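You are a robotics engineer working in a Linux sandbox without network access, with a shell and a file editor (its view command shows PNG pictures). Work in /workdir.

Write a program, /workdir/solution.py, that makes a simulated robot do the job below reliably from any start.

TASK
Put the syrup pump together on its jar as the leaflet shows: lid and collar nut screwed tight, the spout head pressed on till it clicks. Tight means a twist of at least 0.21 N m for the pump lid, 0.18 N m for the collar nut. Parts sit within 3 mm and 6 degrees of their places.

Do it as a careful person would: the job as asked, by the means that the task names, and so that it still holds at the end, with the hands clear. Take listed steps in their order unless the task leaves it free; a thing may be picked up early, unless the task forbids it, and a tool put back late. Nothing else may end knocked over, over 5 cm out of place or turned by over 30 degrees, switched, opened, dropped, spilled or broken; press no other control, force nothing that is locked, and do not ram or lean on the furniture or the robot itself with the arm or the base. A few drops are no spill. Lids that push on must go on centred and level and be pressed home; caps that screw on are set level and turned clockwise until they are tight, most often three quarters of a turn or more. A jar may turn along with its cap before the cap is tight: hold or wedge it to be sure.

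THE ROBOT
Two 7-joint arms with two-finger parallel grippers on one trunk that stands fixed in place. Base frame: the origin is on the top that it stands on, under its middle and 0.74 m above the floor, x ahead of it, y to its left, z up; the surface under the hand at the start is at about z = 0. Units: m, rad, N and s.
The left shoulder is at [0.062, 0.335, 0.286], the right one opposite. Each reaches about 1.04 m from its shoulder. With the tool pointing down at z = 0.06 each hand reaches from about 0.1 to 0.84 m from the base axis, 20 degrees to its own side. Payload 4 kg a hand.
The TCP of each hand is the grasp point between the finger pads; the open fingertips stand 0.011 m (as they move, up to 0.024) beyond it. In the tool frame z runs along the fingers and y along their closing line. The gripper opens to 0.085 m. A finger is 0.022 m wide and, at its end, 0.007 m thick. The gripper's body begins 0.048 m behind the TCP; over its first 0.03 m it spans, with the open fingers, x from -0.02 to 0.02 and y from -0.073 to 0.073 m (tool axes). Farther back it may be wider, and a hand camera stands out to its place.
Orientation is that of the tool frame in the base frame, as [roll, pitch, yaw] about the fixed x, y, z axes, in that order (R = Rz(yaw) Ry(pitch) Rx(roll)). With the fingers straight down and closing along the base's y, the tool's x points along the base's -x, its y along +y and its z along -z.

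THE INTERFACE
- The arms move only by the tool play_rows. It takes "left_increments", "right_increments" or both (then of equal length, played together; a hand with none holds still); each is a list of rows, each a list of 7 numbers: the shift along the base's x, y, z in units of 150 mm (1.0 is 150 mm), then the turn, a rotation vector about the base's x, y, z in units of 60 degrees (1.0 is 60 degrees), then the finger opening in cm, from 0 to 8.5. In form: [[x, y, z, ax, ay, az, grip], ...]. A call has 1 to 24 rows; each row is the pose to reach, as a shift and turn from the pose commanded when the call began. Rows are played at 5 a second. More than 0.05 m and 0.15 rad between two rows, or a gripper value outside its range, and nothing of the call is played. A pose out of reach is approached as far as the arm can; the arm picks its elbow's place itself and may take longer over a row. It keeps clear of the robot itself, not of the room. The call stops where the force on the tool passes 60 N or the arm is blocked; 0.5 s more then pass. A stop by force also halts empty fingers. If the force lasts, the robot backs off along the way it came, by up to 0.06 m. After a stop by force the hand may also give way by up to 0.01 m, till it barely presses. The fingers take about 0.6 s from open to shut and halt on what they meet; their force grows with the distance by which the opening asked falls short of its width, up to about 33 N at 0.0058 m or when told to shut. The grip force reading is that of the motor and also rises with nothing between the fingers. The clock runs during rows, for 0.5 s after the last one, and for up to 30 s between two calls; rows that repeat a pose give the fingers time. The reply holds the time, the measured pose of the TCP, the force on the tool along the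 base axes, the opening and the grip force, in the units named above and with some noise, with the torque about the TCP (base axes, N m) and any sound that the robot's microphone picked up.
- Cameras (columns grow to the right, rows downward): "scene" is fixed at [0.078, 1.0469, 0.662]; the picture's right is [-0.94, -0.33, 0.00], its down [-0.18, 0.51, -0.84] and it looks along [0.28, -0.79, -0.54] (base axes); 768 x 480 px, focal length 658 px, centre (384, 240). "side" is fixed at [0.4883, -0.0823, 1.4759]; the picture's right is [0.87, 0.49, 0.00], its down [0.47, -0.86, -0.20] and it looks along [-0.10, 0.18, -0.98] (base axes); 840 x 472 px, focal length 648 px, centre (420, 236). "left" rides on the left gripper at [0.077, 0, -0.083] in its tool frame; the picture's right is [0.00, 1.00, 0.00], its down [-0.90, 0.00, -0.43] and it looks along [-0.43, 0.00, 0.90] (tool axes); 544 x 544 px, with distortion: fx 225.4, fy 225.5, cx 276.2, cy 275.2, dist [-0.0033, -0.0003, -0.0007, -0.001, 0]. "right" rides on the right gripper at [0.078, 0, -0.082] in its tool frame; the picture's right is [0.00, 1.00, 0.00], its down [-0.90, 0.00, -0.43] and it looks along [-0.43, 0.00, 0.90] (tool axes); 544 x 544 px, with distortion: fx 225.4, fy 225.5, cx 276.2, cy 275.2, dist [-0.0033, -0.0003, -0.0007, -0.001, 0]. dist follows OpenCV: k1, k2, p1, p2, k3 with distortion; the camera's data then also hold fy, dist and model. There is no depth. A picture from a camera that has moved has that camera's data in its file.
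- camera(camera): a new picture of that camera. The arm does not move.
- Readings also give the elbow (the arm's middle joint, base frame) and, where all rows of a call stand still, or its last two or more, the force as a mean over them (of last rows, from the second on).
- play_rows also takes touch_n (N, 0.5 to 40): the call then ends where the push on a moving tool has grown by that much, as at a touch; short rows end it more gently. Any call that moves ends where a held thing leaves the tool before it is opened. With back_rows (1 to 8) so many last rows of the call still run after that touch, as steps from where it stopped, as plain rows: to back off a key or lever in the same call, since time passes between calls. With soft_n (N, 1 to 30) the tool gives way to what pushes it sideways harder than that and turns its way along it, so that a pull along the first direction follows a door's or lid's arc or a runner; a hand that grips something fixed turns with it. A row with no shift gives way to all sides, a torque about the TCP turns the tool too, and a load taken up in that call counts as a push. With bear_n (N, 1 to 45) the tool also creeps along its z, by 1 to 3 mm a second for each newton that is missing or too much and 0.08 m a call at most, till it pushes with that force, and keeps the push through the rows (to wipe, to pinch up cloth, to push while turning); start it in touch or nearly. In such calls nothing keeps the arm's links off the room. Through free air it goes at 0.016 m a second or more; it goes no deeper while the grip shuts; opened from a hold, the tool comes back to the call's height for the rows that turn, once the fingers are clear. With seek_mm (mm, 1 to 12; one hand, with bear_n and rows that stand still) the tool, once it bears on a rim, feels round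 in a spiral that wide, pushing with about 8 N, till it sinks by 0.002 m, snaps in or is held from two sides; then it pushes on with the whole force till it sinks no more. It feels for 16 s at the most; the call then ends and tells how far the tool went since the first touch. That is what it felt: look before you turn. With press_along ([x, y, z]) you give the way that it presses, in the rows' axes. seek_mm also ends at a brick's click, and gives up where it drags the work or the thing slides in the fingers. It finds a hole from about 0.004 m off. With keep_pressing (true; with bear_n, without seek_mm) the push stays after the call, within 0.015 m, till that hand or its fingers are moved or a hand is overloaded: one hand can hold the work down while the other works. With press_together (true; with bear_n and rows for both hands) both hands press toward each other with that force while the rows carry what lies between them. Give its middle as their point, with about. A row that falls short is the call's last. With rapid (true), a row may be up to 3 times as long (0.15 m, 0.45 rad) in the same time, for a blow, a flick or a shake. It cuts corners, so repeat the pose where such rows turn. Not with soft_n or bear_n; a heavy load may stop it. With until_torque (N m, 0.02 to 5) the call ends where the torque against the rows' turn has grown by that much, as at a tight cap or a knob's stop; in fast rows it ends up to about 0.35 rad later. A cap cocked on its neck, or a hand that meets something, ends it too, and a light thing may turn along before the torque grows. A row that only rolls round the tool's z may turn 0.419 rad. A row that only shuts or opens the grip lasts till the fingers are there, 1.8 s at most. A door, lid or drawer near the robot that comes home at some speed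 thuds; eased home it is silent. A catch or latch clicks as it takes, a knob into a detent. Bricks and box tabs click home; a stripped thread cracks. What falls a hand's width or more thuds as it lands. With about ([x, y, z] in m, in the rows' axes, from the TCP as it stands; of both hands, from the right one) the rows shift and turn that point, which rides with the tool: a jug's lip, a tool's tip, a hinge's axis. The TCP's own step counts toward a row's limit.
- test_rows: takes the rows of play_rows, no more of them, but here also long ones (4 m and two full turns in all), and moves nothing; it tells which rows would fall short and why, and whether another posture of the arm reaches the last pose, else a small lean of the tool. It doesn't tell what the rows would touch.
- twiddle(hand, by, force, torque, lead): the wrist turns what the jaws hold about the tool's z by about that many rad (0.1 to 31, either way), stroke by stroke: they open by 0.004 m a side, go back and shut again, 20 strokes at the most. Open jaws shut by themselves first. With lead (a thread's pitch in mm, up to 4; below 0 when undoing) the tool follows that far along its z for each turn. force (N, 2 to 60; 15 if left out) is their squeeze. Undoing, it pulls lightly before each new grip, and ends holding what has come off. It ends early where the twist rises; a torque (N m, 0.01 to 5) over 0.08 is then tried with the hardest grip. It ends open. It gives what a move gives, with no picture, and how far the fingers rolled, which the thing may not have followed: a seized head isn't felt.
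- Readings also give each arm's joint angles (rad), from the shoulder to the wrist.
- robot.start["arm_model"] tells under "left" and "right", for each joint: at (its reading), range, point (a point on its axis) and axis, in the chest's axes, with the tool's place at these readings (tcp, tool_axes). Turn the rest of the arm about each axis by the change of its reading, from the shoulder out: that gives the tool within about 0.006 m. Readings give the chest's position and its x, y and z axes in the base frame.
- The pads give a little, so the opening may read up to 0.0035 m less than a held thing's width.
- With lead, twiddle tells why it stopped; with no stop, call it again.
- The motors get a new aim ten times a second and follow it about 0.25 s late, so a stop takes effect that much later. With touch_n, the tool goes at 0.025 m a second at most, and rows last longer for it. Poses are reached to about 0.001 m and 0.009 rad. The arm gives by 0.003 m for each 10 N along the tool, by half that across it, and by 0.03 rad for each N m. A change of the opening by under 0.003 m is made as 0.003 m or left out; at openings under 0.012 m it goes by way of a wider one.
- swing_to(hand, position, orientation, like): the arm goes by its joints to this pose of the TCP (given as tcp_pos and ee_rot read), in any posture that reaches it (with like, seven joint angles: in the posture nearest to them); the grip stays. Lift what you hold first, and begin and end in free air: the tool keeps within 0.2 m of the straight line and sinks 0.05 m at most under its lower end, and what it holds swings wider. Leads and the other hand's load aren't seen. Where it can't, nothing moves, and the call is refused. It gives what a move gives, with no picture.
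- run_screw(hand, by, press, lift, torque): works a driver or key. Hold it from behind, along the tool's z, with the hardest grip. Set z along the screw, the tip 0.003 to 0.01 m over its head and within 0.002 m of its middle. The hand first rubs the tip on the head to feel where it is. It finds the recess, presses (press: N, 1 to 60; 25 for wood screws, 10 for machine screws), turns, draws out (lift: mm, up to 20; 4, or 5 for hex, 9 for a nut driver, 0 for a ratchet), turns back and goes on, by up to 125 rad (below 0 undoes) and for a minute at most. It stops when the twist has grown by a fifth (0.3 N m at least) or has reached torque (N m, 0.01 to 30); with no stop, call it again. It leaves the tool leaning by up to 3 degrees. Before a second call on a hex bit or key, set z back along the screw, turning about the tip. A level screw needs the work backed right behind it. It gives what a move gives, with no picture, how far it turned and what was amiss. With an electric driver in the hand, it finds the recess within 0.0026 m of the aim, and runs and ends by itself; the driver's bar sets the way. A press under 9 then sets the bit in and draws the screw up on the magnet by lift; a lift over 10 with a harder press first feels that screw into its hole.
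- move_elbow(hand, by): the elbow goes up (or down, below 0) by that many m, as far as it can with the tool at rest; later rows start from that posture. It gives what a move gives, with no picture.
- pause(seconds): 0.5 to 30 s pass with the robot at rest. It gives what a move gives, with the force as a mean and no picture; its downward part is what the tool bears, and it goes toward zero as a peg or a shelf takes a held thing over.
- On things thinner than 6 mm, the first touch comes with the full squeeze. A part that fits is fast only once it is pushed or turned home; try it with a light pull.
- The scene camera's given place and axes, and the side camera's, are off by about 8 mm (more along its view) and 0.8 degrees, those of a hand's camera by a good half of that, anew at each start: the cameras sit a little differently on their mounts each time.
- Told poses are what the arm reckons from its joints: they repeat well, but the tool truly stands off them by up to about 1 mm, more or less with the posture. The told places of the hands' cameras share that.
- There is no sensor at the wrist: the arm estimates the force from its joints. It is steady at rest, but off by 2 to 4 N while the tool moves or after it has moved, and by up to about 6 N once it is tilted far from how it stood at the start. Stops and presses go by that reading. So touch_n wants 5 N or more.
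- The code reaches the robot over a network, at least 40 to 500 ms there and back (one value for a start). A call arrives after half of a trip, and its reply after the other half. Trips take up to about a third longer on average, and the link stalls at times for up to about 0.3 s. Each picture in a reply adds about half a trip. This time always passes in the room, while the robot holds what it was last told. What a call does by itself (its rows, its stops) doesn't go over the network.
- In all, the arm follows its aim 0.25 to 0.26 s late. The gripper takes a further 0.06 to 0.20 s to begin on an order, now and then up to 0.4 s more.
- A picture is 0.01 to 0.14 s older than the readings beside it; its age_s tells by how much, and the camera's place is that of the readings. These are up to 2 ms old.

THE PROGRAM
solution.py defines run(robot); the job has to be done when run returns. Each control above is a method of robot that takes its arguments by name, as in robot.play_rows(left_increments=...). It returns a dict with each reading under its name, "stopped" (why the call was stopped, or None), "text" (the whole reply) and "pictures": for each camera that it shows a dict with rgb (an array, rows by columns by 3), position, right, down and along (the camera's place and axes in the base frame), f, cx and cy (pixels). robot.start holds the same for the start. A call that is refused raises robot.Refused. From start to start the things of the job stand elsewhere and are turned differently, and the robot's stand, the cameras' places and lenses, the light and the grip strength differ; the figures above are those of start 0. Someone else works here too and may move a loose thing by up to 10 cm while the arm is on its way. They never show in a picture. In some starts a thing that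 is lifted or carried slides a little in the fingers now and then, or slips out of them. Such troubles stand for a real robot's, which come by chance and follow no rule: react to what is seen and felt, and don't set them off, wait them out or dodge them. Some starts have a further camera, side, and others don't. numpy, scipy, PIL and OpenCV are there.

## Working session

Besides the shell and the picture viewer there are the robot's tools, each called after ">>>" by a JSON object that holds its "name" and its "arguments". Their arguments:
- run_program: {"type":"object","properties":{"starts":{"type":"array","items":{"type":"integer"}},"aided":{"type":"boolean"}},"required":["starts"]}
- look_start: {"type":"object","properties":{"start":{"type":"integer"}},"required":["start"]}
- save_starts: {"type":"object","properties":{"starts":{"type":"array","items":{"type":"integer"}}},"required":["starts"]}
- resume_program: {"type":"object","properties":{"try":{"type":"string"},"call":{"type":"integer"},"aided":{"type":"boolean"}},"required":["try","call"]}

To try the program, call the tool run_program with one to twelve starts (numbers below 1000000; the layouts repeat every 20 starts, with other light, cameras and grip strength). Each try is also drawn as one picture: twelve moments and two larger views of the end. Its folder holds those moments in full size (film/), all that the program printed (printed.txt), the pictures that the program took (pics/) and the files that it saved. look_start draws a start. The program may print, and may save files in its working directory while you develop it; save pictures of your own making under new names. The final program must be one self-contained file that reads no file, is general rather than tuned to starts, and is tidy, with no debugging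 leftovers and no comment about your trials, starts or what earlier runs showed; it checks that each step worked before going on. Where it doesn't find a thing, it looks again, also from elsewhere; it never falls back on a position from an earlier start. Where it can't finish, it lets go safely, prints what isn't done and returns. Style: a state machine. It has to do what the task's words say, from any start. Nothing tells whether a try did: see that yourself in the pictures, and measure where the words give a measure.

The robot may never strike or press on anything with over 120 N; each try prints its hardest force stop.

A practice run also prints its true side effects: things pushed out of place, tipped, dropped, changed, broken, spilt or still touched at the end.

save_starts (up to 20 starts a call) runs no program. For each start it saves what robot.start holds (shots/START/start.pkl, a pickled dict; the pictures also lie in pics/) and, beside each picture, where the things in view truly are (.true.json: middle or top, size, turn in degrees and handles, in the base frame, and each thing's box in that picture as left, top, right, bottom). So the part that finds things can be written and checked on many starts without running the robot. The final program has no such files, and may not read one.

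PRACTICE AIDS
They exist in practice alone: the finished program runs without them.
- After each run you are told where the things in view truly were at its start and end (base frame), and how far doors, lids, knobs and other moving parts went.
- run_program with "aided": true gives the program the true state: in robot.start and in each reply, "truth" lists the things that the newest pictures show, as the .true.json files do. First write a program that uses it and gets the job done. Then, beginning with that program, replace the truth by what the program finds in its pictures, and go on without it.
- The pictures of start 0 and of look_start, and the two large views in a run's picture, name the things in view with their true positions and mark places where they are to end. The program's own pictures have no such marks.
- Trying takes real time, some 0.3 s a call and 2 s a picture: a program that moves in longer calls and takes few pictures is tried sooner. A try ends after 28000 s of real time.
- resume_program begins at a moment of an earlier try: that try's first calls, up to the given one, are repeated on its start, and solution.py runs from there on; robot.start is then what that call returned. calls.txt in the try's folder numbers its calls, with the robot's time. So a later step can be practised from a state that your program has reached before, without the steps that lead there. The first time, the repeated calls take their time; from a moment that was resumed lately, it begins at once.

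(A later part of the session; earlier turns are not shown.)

```bash
cd /workdir && ls -la . src dev runs | head -150 && wc -l src/*.py
```

```text
.:
total 160
drwxr-xr-x  9 agent agent   4096 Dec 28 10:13 .
drwxr-xr-x 22 root  root    4096 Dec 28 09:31 ..
-rw-r--r--  1 agent agent    147 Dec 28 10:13 build.py
drwxr-xr-x  2 agent agent   4096 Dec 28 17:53 dev
drwxr-xr-x  2 agent agent   4096 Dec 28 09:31 pics
drwxr-xr-x 57 agent agent   4096 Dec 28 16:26 runs
drwxr-xr-x 22 agent agent   4096 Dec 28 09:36 shots
-rw-r--r--  1 agent agent 114255 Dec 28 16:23 solution.py
drwxr-xr-x  2 agent agent   4096 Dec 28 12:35 src
drwxr-xr-x  3 agent agent   4096 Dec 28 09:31 start0
drwxr-xr-x  2 agent agent   4096 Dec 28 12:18 view

dev:
total 948
drwxr-xr-x 2 agent agent   4096 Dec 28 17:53 .
drwxr-xr-x 9 agent agent   4096 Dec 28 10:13 ..
-rw-r--r-- 1 agent agent    400 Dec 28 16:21 askew.py
-rw-r--r-- 1 agent agent   1899 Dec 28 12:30 common.py
-rw-r--r-- 1 agent agent    345 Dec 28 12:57 ed.py
-rw-r--r-- 1 agent agent   6426 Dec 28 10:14 exp1.py
-rw-r--r-- 1 agent agent   1020 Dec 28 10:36 exp2.py
-rw-r--r-- 1 agent agent  13796 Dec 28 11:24 exp3.py
-rw-r--r-- 1 agent agent   1443 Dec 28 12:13 geo.py
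-rw-r--r-- 1 agent agent   3419 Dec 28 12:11 geofit.py
-rw-r--r-- 1 agent agent   5304 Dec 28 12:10 grip.pkl
-rw-r--r-- 1 agent agent   3257 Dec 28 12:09 gripfit.py
-rw-r--r-- 1 agent agent 650753 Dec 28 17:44 held.pkl
-rw-r--r-- 1 agent agent   5064 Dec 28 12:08 joint.py
-rw-r--r-- 1 agent agent  75086 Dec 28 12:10 joint2.pkl
-rw-r--r-- 1 agent agent   1364 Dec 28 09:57 kin0.py
-rw-r--r-- 1 agent agent   3633 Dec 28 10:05 lib0.py
-rwxr-xr-x 1 agent agent    310 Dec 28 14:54 log.sh
-rw-r--r-- 1 agent agent   9019 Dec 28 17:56 mock.py
-rw-r--r-- 1 agent agent  15502 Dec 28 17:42 mount.pkl
-rw-r--r-- 1 agent agent   4394 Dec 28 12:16 old_parts.py
-rw-r--r-- 1 agent agent   1219 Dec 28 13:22 show.py
-rw-r--r-- 1 agent agent   2009 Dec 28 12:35 t_close.py
-rw-r--r-- 1 agent agent   1455 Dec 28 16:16 t_confirm.py
-rw-r--r-- 1 agent agent    922 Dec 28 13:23 t_false.py
-rw-r--r-- 1 agent agent   1661 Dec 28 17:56 t_flip.py
-rw-r--r-- 1 agent agent   1312 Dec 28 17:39 t_hand.py
-rw-r--r-- 1 agent agent   1423 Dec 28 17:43 t_held.py
-rw-r--r-- 1 agent agent   1344 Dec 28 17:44 t_held2.py
-rw-r--r-- 1 agent agent   1238 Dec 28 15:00 t_ik.py
-rw-r--r-- 1 agent agent   1682 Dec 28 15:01 t_ik2.py
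-rw-r--r-- 1 agent agent   1047 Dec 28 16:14 t_label.py
-rw-r--r-- 1 agent agent    841 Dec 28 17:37 t_miss.py
-rw-r--r-- 1 agent agent    847 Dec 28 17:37 t_miss2.py
-rw-r--r-- 1 agent agent   1893 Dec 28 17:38 t_miss3.py
-rw-r--r-- 1 agent agent    633 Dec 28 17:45 t_mock.py
-rw-r--r-- 1 agent agent   1207 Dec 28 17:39 t_mover.py
-rw-r--r-- 1 agent agent   1539 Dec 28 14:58 t_onpump.py
-rw-r--r-- 1 agent agent   1735 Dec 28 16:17 t_onpump2.py
-rw-r--r-- 1 agent agent   1301 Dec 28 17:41 t_over.py
-rw-r--r-- 1 agent agent   1206 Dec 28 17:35 t_slips.py
-rw-r--r-- 1 agent agent    530 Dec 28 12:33 t_sum.py
-rw-r--r-- 1 agent agent    749 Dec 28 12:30 t_survey.py
-rw-r--r-- 1 agent agent   1018 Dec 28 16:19 t_tight.py
-rw-r--r-- 1 agent agent   1218 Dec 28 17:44 t_yaw.py
-rw-r--r-- 1 agent agent   4563 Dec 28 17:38 vis.py
-rw-r--r-- 1 agent agent   4557 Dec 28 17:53 wrap.py

runs:
total 228
drwxr-xr-x 57 agent agent 4096 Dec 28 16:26 .
drwxr-xr-x  9 agent agent 4096 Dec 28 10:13 ..
drwxr-xr-x  4 agent agent 4096 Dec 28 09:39 002_start0
drwxr-xr-x  4 agent agent 4096 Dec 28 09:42 003_start9
drwxr-xr-x  4 agent agent 4096 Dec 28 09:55 004_start9
drwxr-xr-x  4 agent agent 4096 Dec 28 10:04 005_start9
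drwxr-xr-x  4 agent agent 4096 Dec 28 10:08 006_start1
drwxr-xr-x  4 agent agent 4096 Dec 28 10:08 006_start12
drwxr-xr-x  4 agent agent 4096 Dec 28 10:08 006_start16
drwxr-xr-x  4 agent agent 4096 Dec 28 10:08 006_start5
drwxr-xr-x  4 agent agent 4096 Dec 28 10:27 007_start12
drwxr-xr-x  4 agent agent 4096 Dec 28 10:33 007_start16
drwxr-xr-x  4 agent agent 4096 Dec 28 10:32 007_start8
drwxr-xr-x  4 agent agent 4096 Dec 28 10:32 007_start9
drwxr-xr-x  3 agent agent 4096 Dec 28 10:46 008_start8
drwxr-xr-x  4 agent agent 4096 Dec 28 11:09 009_start20
drwxr-xr-x  4 agent agent 4096 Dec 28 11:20 009_start34
drwxr-xr-x  4 agent agent 4096 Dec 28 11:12 009_start39
drwxr-xr-x  4 agent agent 4096 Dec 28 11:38 010_start41
drwxr-xr-x  4 agent agent 4096 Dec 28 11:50 010_start42
drwxr-xr-x  4 agent agent 4096 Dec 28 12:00 010_start43
drwxr-xr-x  4 agent agent 4096 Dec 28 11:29 010_start44
drwxr-xr-x  4 agent agent 4096 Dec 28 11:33 010_start45
drwxr-xr-x  4 agent agent 4096 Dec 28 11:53 010_start47
drwxr-xr-x  4 agent agent 4096 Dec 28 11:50 010_start49
drwxr-xr-x  4 agent agent 4096 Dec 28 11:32 010_start50
drwxr-xr-x  4 agent agent 4096 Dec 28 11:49 010_start51
drwxr-xr-x  4 agent agent 4096 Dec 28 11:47 010_start56
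drwxr-xr-x  4 agent agent 4096 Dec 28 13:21 011_start60
drwxr-xr-x  4 agent agent 4096 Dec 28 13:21 011_start63
drwxr-xr-x  4 agent agent 4096 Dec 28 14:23 012_start60
drwxr-xr-x  4 agent agent 4096 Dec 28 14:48 012_start63
drwxr-xr-x  4 agent agent 4096 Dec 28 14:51 012_start64
drwxr-xr-x  4 agent agent 4096 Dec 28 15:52 013_start61
drwxr-xr-x  4 agent agent 4096 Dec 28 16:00 013_start62
drwxr-xr-x  4 agent agent 4096 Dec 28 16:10 013_start63
drwxr-xr-x  4 agent agent 4096 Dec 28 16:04 013_start64
drwxr-xr-x  4 agent agent 4096 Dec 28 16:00 013_start65
drwxr-xr-x  4 agent agent 4096 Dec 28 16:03 013_start66
drwxr-xr-x  4 agent agent 4096 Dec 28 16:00 013_start67
drwxr-xr-x  4 agent agent 4096 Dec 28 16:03 013_start68
drwxr-xr-x  4 agent agent 4096 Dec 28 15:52 013_start69
drwxr-xr-x  4 agent agent 4096 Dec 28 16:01 013_start70
drwxr-xr-x  4 agent agent 4096 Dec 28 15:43 013_start71
drwxr-xr-x  4 agent agent 4096 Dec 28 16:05 013_start72
drwxr-xr-x  4 agent agent 4096 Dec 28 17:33 014_start73
drwxr-xr-x  4 agent agent 4096 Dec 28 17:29 014_start74
drwxr-xr-x  4 agent agent 4096 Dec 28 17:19 014_start75
drwxr-xr-x  4 agent agent 4096 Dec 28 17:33 014_start76
drwxr-xr-x  4 agent agent 4096 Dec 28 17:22 014_start77
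drwxr-xr-x  4 agent agent 4096 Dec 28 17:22 014_start78
drwxr-xr-x  4 agent agent 4096 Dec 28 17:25 014_start79
drwxr-xr-x  4 agent agent 4096 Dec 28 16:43 014_start80
drwxr-xr-x  4 agent agent 4096 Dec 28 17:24 014_start81
drwxr-xr-x  4 agent agent 4096 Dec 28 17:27 014_start82
drwxr-xr-x  4 agent agent 4096 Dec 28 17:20 014_start83
drwxr-xr-x  4 agent agent 4096 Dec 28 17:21 014_start91

src:
total 132
drwxr-xr-x 2 agent agent  4096 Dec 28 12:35 .
drwxr-xr-x 9 agent agent  4096 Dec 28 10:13 ..
-rw-r--r-- 1 agent agent  4449 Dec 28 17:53 10_geometry.py
-rw-r--r-- 1 agent agent  7771 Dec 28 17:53 15_shapes.py
-rw-r--r-- 1 agent agent 10467 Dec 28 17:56 20_parts.py
-rw-r--r-- 1 agent agent 11652 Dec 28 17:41 30_arm.py
-rw-r--r-- 1 agent agent 15580 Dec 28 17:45 40_planner.py
-rw-r--r-- 1 agent agent 10671 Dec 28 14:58 50_vision.py
-rw-r--r-- 1 agent agent 10733 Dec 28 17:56 60_finding.py
-rw-r--r-- 1 agent agent  6810 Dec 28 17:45 65_eyes.py
-rw-r--r-- 1 agent agent 10704 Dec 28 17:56 70_holds.py
-rw-r--r-- 1 agent agent 23474 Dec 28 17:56 80_job.py
   141 src/10_geometry.py
   149 src/15_shapes.py
   180 src/20_parts.py
   217 src/30_arm.py
   264 src/40_planner.py
   180 src/50_vision.py
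   181 src/60_finding.py
   129 src/65_eyes.py
   176 src/70_holds.py
   464 src/80_job.py
  2081 total
```

```bash
cd /workdir && cat src/00*.py src/10*.py src/15*.py src/20*.py
```

```text
import warnings
from collections import Counter, namedtuple
from functools import partial
from itertools import chain, islice

import cv2
import numpy as np
from scipy import ndimage
from scipy.spatial.transform import Rotation

warnings.filterwarnings("ignore", "Gimbal lock")

# ----------------------------------------------------------------------------
# Geometry: a pose is a 4 x 4 matrix; lengths are in metres, angles in radians
# ----------------------------------------------------------------------------

UP = np.array([0.0, 0.0, 1.0])
DEGREE = np.pi / 180
inverse = np.linalg.inv


class Setback(Exception):
    """A step did not work out; the state machine takes a fresh look and tries again."""


def score_of(item):
    """The score or cost that leads a tuple."""
    return item[0]


def length(v):
    return np.linalg.norm(v, axis=-1)


def unit(v):
    v = np.asarray(v, float)
    return v / np.maximum(length(v), 1e-12)[..., None]


def wrap(angle):
    return (angle + np.pi) % (2 * np.pi) - np.pi


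def heading(angle):
    return np.stack([np.cos(angle), np.sin(angle), np.zeros_like(angle, float)], axis=-1)


def pose_of(position=(0, 0, 0), axes=np.eye(3)):
    pose = np.eye(4)
    pose[:3, :3], pose[:3, 3] = axes, position
    return pose


def shift(x=0.0, y=0.0, z=0.0):
    return pose_of((x, y, z))


def turn(x=0.0, y=0.0, z=0.0):
    return pose_of(axes=Rotation.from_rotvec((x, y, z)).as_matrix())


def pose_along(position, axis):
    """A pose whose z is the given axis and whose y is level."""
    z = unit(axis)
    y = unit(np.cross(UP, z)) if abs(z[2]) < 0.999999 else np.array([0.0, 1.0, 0.0])
    return pose_of(position, np.column_stack([np.cross(y, z), y, z]))


def yaw_of(pose):
    return np.arctan2(pose[1, 0], pose[0, 0])


def lean_of(pose):
    return np.arccos(np.clip(pose[2, 2], -1, 1))


def transform(pose, points):
    return np.asarray(points) @ pose[:3, :3].T + pose[:3, 3]


def transform_all(poses, points):
    """The points as each pose of a stack places them."""
    return points @ np.swapaxes(poses[:, :3, :3], 1, 2) + poses[:, None, :3, 3]


def gap(start, end):
    """The shift and the rotation vector that lead from one pose (or stack of poses) to another."""
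    rotation = end[..., :3, :3] @ np.swapaxes(start[..., :3, :3], -1, -2)
    return end[..., :3, 3] - start[..., :3, 3], Rotation.from_matrix(rotation).as_rotvec()


def moved(pose, offset, rotation=(0, 0, 0)):
    return pose_of(pose[:3, 3] + offset, Rotation.from_rotvec(rotation).as_matrix() @ pose[:3, :3])


def between(start, end, count):
    """Evenly spaced poses after start, up to and with end."""
    offset, rotation = gap(start, end)
    share = np.arange(1, count + 1)[:, None] / count
    poses = np.tile(np.eye(4), (count, 1, 1))
    poses[:, :3, 3] = start[:3, 3] + share * offset
    poses[:, :3, :3] = Rotation.from_rotvec(share * rotation).as_matrix() @ start[:3, :3]
    return poses


POINT_DOWN = turn(y=np.pi)


class Cylinder:
    """A cylinder, solid unless it has a bore, that stands on the origin of a pose, along its z."""

    def __init__(self, pose, radius, low, high, bore=-np.inf):
        self.pose, self.into = pose, inverse(pose)
        self.radius, self.low, self.high, self.bore = radius, low, high, bore

    def hull(self):
        around = self.radius * heading(np.arange(16) * np.pi / 8)
        return transform(self.pose, np.vstack([around + UP * self.low, around + UP * self.high]))

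    def distance(self, points):
        local = transform(self.into, points)
        radius = np.hypot(local[..., 0], local[..., 1])
        radial = np.maximum(radius - self.radius, self.bore - radius)
        axial = np.maximum(self.low - local[..., 2], local[..., 2] - self.high)
        outside = np.hypot(np.maximum(radial, 0), np.maximum(axial, 0))
        return outside + np.minimum(np.maximum(radial, axial), 0)


class Box:
    """A solid box between two corners, in the axes of a pose."""

    def __init__(self, pose, low, high):
        self.pose, self.into, self.low, self.high = pose, inverse(pose), np.array(low), np.array(high)

    def hull(self):
        return transform(self.pose, np.where(list(np.ndindex(2, 2, 2)), self.high, self.low))

    def distance(self, points):
        local = transform(self.into, points)
        beyond = np.maximum(self.low - local, local - self.high)
        return length(np.maximum(beyond, 0)) + np.minimum(beyond.max(axis=-1), 0)


# ----------------------------------------------------------------------------
# Shapes as a camera sees them. edges(eye, spacing) gives points and tangents on the lines that
# may show, and hides(points, eye) tells which points lie behind the shape. skin holds points on
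# its surface, hulls convex bodies that cover it, and solids the same for keeping clear of it.
# ----------------------------------------------------------------------------

def circle(radius, height, count):
    out = heading((np.arange(count) + 0.5) * 2 * np.pi / count)
    return out * radius + UP * height, np.cross(UP, out)


def line(start, end, spacing):
    count = int(np.clip(length(end - start) / spacing, 1, 40))
    share = (np.arange(count)[:, None] + 0.5) / count
    return start + share * (end - start), np.tile(unit(end - start), (count, 1))


def joined(pieces):
    return [np.concatenate(item) for item in zip(*pieces)]


SPHERE = np.vstack([circle(np.sin(angle), np.cos(angle), 8)[0] for angle in np.arange(5) * np.pi / 4])


class Lathe:
    """A turned body; its outline's (radius, height) corners, in mm, run up the outside and down the bore."""

    def __init__(self, outline, pose=np.eye(4)):
        self.outline, self.pose, self.into = outline, pose, inverse(pose)
        self.corners = np.array(outline, float) / 1000
        self.runs = np.roll(self.corners, -1, axis=0) - self.corners
        drums = [(max(r, r + dr), z, z + dz) for (r, z), (dr, dz) in zip(self.corners, self.runs) if dz > 0]
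        middles = self.corners + self.runs / 2
        areas = np.cumsum(middles[:, 0] * length(self.runs))
        spots = np.interp((np.arange(60) + 0.5) / 60, np.r_[0, areas / areas[-1]], np.arange(len(areas) + 1))
        radius, height = (self.corners[spots.astype(int)] + self.runs[spots.astype(int)] * (spots % 1)[:, None]).T
        self.skin = transform(pose, heading(2.4 * np.arange(60)) * radius[:, None] + UP * height[:, None])
        self.solids = [Cylinder(pose, *drum) for drum in drums]
        self.hulls = [solid.hull() for solid in self.solids]

    def edges(self, eye, spacing):
        eye = transform(self.into, eye)
        pieces = [circle(r, z, int(np.clip(2 * np.pi * r / spacing, 8, 100))) for r, z in self.corners if r > 0]
        for (r, z), (dr, dz) in zip(self.corners, self.runs):
            graze = (r + dr / dz * (eye[2] - z)) / (length(eye[:2]) + 1e-9) if dz > spacing / 2 else 1
            if abs(graze) < 1:
                for out in heading(np.arctan2(eye[1], eye[0]) + np.arccos(graze) * np.array([-1, 1])):
                    pieces.append(line(out * r + UP * z, out * (r + dr) + UP * (z + dz), spacing))
        points, tangents = joined(pieces)
        return transform(self.pose, points), tangents @ self.pose[:3, :3].T

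    def hides(self, points, eye):
        points = transform(self.into, points)
        rays = unit(transform(self.into, eye) - points)
        rise = np.where(np.abs(rays[:, 2:]) < 1e-4, 1e-4, rays[:, 2:])
        (r, z), (dr, dz) = self.corners.T, self.runs.T
        first, more = (z - points[:, 2:]) / rise, dz / rise
        flat, lean, away = [np.sum(a[:, :2] * b[:, :2], axis=1)[:, None]
                            for a, b in ((rays, rays), (rays, points), (points, points))]
        a = flat * more ** 2 - dr ** 2 + 1e-18
        b = (lean + flat * first) * more - r * dr
        discriminant = b ** 2 - a * (away + 2 * lean * first + flat * first ** 2 - r ** 2)
        share = (np.sqrt(np.abs(discriminant)) * np.array([-1, 1])[:, None, None] - b) / a
        return ((discriminant > 0) & (share > 0) & (share < 1) & (first + share * more > 0.0003)).any(axis=(0, 2))


class Globe:
    """A mirror ball that rests on the origin: beside its rim it shows the line where it mirrors the horizon."""

    def __init__(self, radius):
        self.radius = radius / 1000
        self.centre = UP * self.radius
        self.skin = self.centre + 0.45 * self.radius * np.vstack([np.eye(3), -np.eye(3)])
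        self.hulls = [self.centre + self.radius * SPHERE]
        self.solids = [Cylinder(np.eye(4), self.radius, 0, 2 * self.radius)]

    def edges(self, eye, spacing):
        towards = unit(eye - self.centre)
        around, onward = circle(1, 0, int(np.clip(2 * np.pi * self.radius / spacing, 12, 60)))
        axes = pose_along(self.centre, towards)[:3, :3]
        normals = unit(towards + around)
        return joined([(self.centre + self.radius * around @ axes.T, onward @ axes.T),
                       (self.centre + self.radius * normals, unit(np.cross(np.cross(normals, onward), normals)))])

    def hides(self, points, eye):
        rays, towards = unit(eye - points), self.centre - points
        return (np.sum(rays * towards, axis=1) > 0) & (length(np.cross(rays, towards)) < 0.97 * self.radius)


class Wire:
    """A round wire or tube of a radius, along a course of points; both in mm."""

    def __init__(self, course, radius):
        self.course, self.radius = np.array(course, float) / 1000, radius / 1000
        self.marks = np.r_[0, np.cumsum(length(np.diff(self.course, axis=0)))]
        self.core, self.skin = self.sample(1.5 * self.radius)[0], self.sample(self.marks[-1] / 40)[0]
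        self.hulls = [(self.skin[:, None] + self.radius * np.vstack([np.eye(3), -np.eye(3)])).reshape(-1, 3)]
        self.solids = [Cylinder(pose_along(start, run), self.radius, 0, length(run))
                       for start, run in zip(self.course, np.diff(self.course, axis=0))]

    def sample(self, spacing):
        marks = np.arange(spacing / 2, self.marks[-1], spacing)
        points = np.column_stack([np.interp(marks, self.marks, axis) for axis in self.course.T])
        return points, unit(np.diff(self.course, axis=0))[np.searchsorted(self.marks, marks) - 1]

    def edges(self, eye, spacing):
        points, tangents = self.sample(max(spacing, self.marks[-1] / 150))
        aside = self.radius * unit(np.cross(tangents, eye - points))
        return np.vstack([points + aside, points - aside]), np.vstack([tangents, tangents])

    def hides(self, points, eye):
        rays = unit(eye - points)
        ahead = rays @ self.core.T - np.sum(rays * points, axis=1)[:, None]
        apart = np.sum(self.core ** 2, axis=1) - 2 * points @ self.core.T + np.sum(points ** 2, axis=1)[:, None]
        return ((ahead > self.radius) & (apart - ahead ** 2 < (0.95 * self.radius) ** 2)).any(axis=1)


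class Lines:
    """Straight edges, as pairs of ends in mm; they hide nothing."""

    def __init__(self, ends):
        self.ends = np.array(ends, float) / 1000
        self.skin = self.ends.reshape(-1, 3)
        self.hulls, self.solids = [self.skin], []

    def edges(self, eye, spacing):
        return joined([line(start, end, spacing) for start, end in self.ends])

    def hides(self, points, eye):
        return np.zeros(len(points), bool)


class Panel(Lines):
    """A flat rectangle, given by its corners in turn."""

    def __init__(self, corners):
        super().__init__(list(zip(corners, corners[1:] + corners[:1])))
        self.origin, self.sides = self.ends[0, 0], self.ends[:2, 1] - self.ends[:2, 0]
        self.skin = self.origin + (np.array(list(np.ndindex(9, 7))) + 0.5) / (9, 7) @ self.sides
        axes = np.vstack([self.sides, unit(np.cross(*self.sides))])
        self.into = inverse(axes)
        self.solids = [Box(pose_of(self.origin, unit(axes).T), (0, 0, -0.008), (*length(self.sides), 0))]

    def hides(self, points, eye):
        points, eye = (points - self.origin) @ self.into, (eye - self.origin) @ self.into
        crossing = points[:, :2] + (eye[:2] - points[:, :2]) * points[:, 2:] / (points[:, 2:] - eye[2] + 1e-12)
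        return (points[:, 2] * np.sign(eye[2]) < -0.001) & (np.abs(crossing - 0.5) < 0.5).all(axis=1)


# ----------------------------------------------------------------------------
# The things of the job. A thing's frame has its origin in the middle of its foot, z up as it is built in.
# Dimensions in this table are in mm and degrees.
# ----------------------------------------------------------------------------

class Thing:
    """Something to find and keep clear of.

    Its first shape is its main body, which has the colour and is twice size wide. rests are the ways in
    which it can lie, as roll and pitch, the most upright first, and leans the pitches at which it may lean on something. clarity is
    the share of its edges and colour that a picture can show: polished steel mirrors the top and shows little.
    """

    def __init__(self, name, colour, size, shapes, rests=((0, 0),), leans=(), solids=(), clarity=0.72):
        self.name, self.colour, self.size, self.shapes, self.clarity = name, colour, size / 1000, shapes, clarity
        self.rests = [turn(y=pitch * DEGREE) @ turn(x=roll * DEGREE) for roll, pitch in rests]
        self.leans = [turn(y=pitch * DEGREE) for pitch in leans]
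        self.solids = solids or [solid for shape in shapes for solid in shape.solids]
        self.hulls = [hull for shape in shapes for hull in shape.hulls]
        self.corners, self.cloud = np.vstack(self.hulls), np.vstack([shape.skin for shape in shapes])
        coloured = [shapes[0], *[shape for shape in shapes[1:] if isinstance(shape, Wire)]]
        self.skin = np.vstack([shape.skin for shape in coloured])
        self.body = np.vstack([hull for shape in coloured for hull in shape.hulls])
        self.round = all(isinstance(shape, (Lathe, Globe)) for shape in shapes)
        self.centre = shapes[0].skin.mean(axis=0) * (UP if self.round else 1)
        self.height, self.reach = self.corners[:, 2].max(), length(self.corners - self.centre).max()

    def resting(self, attitude, spot):
        """The pose in which it rests in that attitude, with its centre over the spot."""
        lowest = transform(attitude, self.corners)[:, 2].min()
        return pose_of(spot - transform(attitude, self.centre) * (1, 1, 0) - UP * lowest) @ attitude

    def stays(self, pose):
        """Whether it keeps that attitude on the top when let go."""
        return any(length((rest - pose)[2, 2 * self.round:3]) < 0.005 for rest in self.rests)


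class Grip:
    """A place to pinch: so wide, at that height on the z of a frame in the part, and so far aside from it."""

    def __init__(self, width, height, aside=0, frame=np.eye(4)):
        self.width, self.aside, self.frame = width / 1000, aside / 1000, frame @ shift(z=height / 1000)


class Part(Thing):
    """A part of the pump.

    grips are the places to pinch it on its axis, the best first; odd_grips serve only to turn it over.
    From a lean of topple it still drops back onto its foot. The heights of its foot over the top are:
    release, the highest at which to let go; landing, where it comes to rest; seat, when it is home.
    turns is how often it goes round on its thread from landing to seat.
    """

    def __init__(self, *looks, grips, release, seat, landing=None, turns=0, odd_grips=(), topple=20, **more):
        super().__init__(*looks, **more)
        self.grips, self.odd_grips = [Grip(*grip) for grip in grips], [Grip(*grip) for grip in odd_grips]
        self.release, self.seat, self.landing = release / 1000, seat / 1000, (landing or seat) / 1000
        self.thread, self.topple = 2 * np.pi * turns, topple * DEGREE


def spring_course():
    turns = np.linspace(0, 9, 217)
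    return heading(2 * np.pi * turns) * 9.2 + UP * np.interp(turns, (0, 1, 8, 9), (1.1, 2.4, 42.6, 43.9))[:, None]


def peg(x, radius, top, bore=0):
    return Lathe([(radius, 8), (radius, top), (bore, top), (bore, 8)], shift(x / 1000))


def on_sheet(x, up):
    """A point of the leaflet's sloping sheet, which faces -y."""
    return x, up * np.cos(60 * DEGREE) - 96, up * np.sin(60 * DEGREE) + 1


JAR = Thing("syrup jar", "grey", 54,
            [Lathe([(0, 0), (65, 0), (66, 12), (54, 18), (54, 115), (52.5, 115), (52.5, 8), (0, 8)])])
RACK = Thing("drain rack", "green", 35,
             [*[Panel([(-110, -35, z), (110, -35, z), (110, 35, z), (-110, 35, z)]) for z in (8, 0)],
              peg(85, 12, 54, 6), peg(25, 15, 20, 11.5), peg(-30, 7, 22), peg(-85, 9, 20, 5)])
RACK_SOCKET = shift(0.025, 0, 0.008)
LEAFLET = Thing("leaflet", "white", 100,
                [Panel([on_sheet(-210, 0), on_sheet(210, 0), on_sheet(210, 305), on_sheet(-210, 305)]),
                 Lines([(on_sheet(x, 9), on_sheet(x, 272)) for x in (-101.5, 0, 101.5)]
                       + [(on_sheet(-203, up), on_sheet(203, up)) for up in (96.5, 184.5, 272)])], clarity=0.62)
LEAFLET.solids.append(Box(np.eye(4), (-0.21, 0.045, 0), (0.21, 0.1, 0.24)))

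LID = Part("pump lid", "grey", 58,
           [Lathe([(57, 0), (58, 13.3), (25.8, 13.3), (25.8, 27.3), (18.1, 27.3), (18.1, 43.3),
                   (15.2, 43.3), (15.2, 11), (55, 11), (55, 0)])],
           rests=[(0, 0), (0, 143), (0, 180)], leans=(12, 30, 55, 80, 115), clarity=0.82,
           grips=[(51.6, 21), (36.2, 36)], odd_grips=[(2.5, height, aside) for height in (4, 0) for aside in (56.2, -56.2)],
           topple=60, release=113, landing=111, seat=105, turns=1.5)
LID.solids[:1] = Cylinder(np.eye(4), 0.0575, 0, 0.011, bore=0.055), Cylinder(np.eye(4), 0.058, 0.011, 0.0133)
BARREL = Part("pump barrel", "white", 15,
              [Lathe([(5, 0), (5, 53.3), (14.1, 63.7), (14.1, 130.3), (18.1, 130.3), (18.1, 139),
                      (12.2, 139), (11, 136), (11, 68), (3, 68), (3, 0)])],
              rests=[(0, 85), (0, 180)], grips=[(28.2, 112), (28.2, 96), (28.2, 80)], release=72, seat=18)
BALL = Part("valve ball", "grey", 6, [Globe(7)], clarity=0.52, grips=[(14, 7)], release=163, seat=84)
SPRING = Part("pump spring", "grey", 10, [Wire(spring_course(), 0.9)], solids=[Cylinder(np.eye(4), 0.0101, 0, 0.045)],
              rests=[(0, 0), (0, 90)], clarity=0.56, grips=[(20.2, 36), (20.2, 26)], release=146, seat=86)
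PLUNGER = Part("pump plunger", "black", 9,
               [Lathe([(0, 0), (10.3, 0), (10.3, 15.5), (0, 15.5)]), Lathe([(5, 15.5), (5, 89), (3.4, 92.3), (0, 92.3), (0, 15.5)])],
               rests=[(0, 0), (0, 93)], clarity=0.37, grips=[(10, 78), (10, 60)], release=135, seat=131)
BUSH = Part("guide bush", "blue", 15,
            [Lathe([(10.3, 0), (10.3, 8.1), (16.9, 8.1), (16.9, 11.3), (8.9, 11.3), (8.9, 25), (5.4, 25.3), (5.4, 0)])],
            rests=[(0, 0), (0, 51), (0, 120), (0, 180)], grips=[(17.8, 19), (33.8, 9.7), (20.6, 1.5)], release=151, seat=149)
NUT = Part("collar nut", "black", 25, [Lathe([(25.3, 0), (25.3, 27.3), (9.9, 27.3), (9.9, 23.4), (20.5, 23.4), (20.5, 0)])],
           rests=[(0, 0), (0, 90), (0, 180)], grips=[(50.6, 22), (50.6, 12), (50.6, 25.5)],
           release=147, landing=145.2, seat=136.3, turns=3)
RING = Part("portion ring", "yellow", 12, [Lathe([(11.8, 0), (11.8, 16.2), (5.4, 16.2), (5.4, 0)])],
            rests=[(0, 0), (0, 90)], grips=[(23.6, 8)], release=200, seat=174)
SPOUT = Part("spout head", "red", 19,
             [Lathe([(16.5, 0), (18.9, 2.2), (18.9, 21.8), (16, 26.3), (0, 26.3), (0, 13), (5, 13), (5, 0)]),
              Wire([(19, 0, 17.2), (71, 0, 16.8), (78.6, 0, 8)], 4.9)],
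             rests=[(0, 0), (90, 10), (-90, 10), (180, 0)], grips=[(37.8, 15)],
             odd_grips=[(9.8, along, 0, shift(z=0.017) @ turn(y=np.pi / 2)) for along in (36, 48)],
             topple=30, release=221, landing=219, seat=210)

STEPS = [LID, BARREL, BALL, SPRING, PLUNGER, BUSH, NUT, RING, SPOUT]
DRIVEN, IN_BORE = (LID, NUT, SPOUT), (BALL, SPRING)
THINGS = [JAR, LEAFLET, LID, RACK, NUT, BARREL, SPOUT, BUSH, RING, PLUNGER, SPRING, BALL]


class World:
    """Where things are thought to be. stacked holds the parts on the jar, each with its pose on it."""

    FAR = 0.14

    def __init__(self, arms):
        self.poses, self.stacked = {}, {}
        self.posts = [Cylinder(pose_of(arm.base), 0.05, 0, 0.30) for arm in arms] + [
            Cylinder(np.eye(4), 0.055, 0, 0.1), Box(np.eye(4), (-0.1, -0.04, 0.07), (0.085, 0.04, 0.115)),
            Cylinder(shift(z=0.1) @ turn(y=-15 * DEGREE), 0.03, 0, 1.0)]
        self.top = None
        self.walls = [(np.array([1, 0, 0]), 0.6), (np.array([0, -1, 0]), 0.45)]

    def put(self, thing, pose):
        self.poses[thing] = pose
        if thing is JAR:
            self.poses.update({part: pose @ place for part, place in self.stacked.items()})

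    def take(self, thing):
        self.poses.pop(thing, None)
        self.stacked.pop(thing, None)

    def stack(self, part, place):
        self.stacked[part] = place
        self.put(JAR, self.poses[JAR])

    def pump(self):
        """The jar with the turned parts that show on it, as one thing."""
        shapes = [Lathe(shape.outline, place) for part, place in self.stacked.items()
                  for shape in part.shapes if isinstance(shape, Lathe)]
        return Thing(JAR.name, JAR.colour, 1000 * JAR.size, JAR.shapes + shapes)

    def others(self, thing):
        """The things that may stand in front of it, with their poses."""
        own = [thing, *self.stacked] if thing is JAR else [thing]
        return [(other, pose) for other, pose in self.poses.items() if other not in own]

    def place_wall(self):
        """The room's wall runs along the edge of the top that the leaflet turns its back to."""
        back = self.poses[LEAFLET][:3, 1]
        normal = np.sign(back) * (np.abs(back) == np.abs(back).max())
        self.walls = [(normal, (self.top @ normal[:2]).max() - 0.01)]

    def distance(self, points, skip=(), top=True):
        """How far each point is from the nearest thing, up to FAR."""
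        flat = points.reshape(-1, 3)
        room = np.min([*[post.distance(flat) for post in self.posts],
                       *[limit - flat @ normal for normal, limit in self.walls]], axis=0)
        room = np.minimum(room, np.minimum(flat[:, 2], self.FAR) if top else self.FAR)
        for thing, pose in self.poses.items():
            near = np.flatnonzero(length(flat - transform(pose, thing.centre)) < thing.reach + np.maximum(room, 0))
            if thing not in skip and len(near):
                local = transform(inverse(pose), flat[near])
                room[near] = np.min([room[near], *[solid.distance(local) for solid in thing.solids]], axis=0)
        return room.reshape(points.shape[:-1])cat: 'src/00*.py': No such file or directory
```

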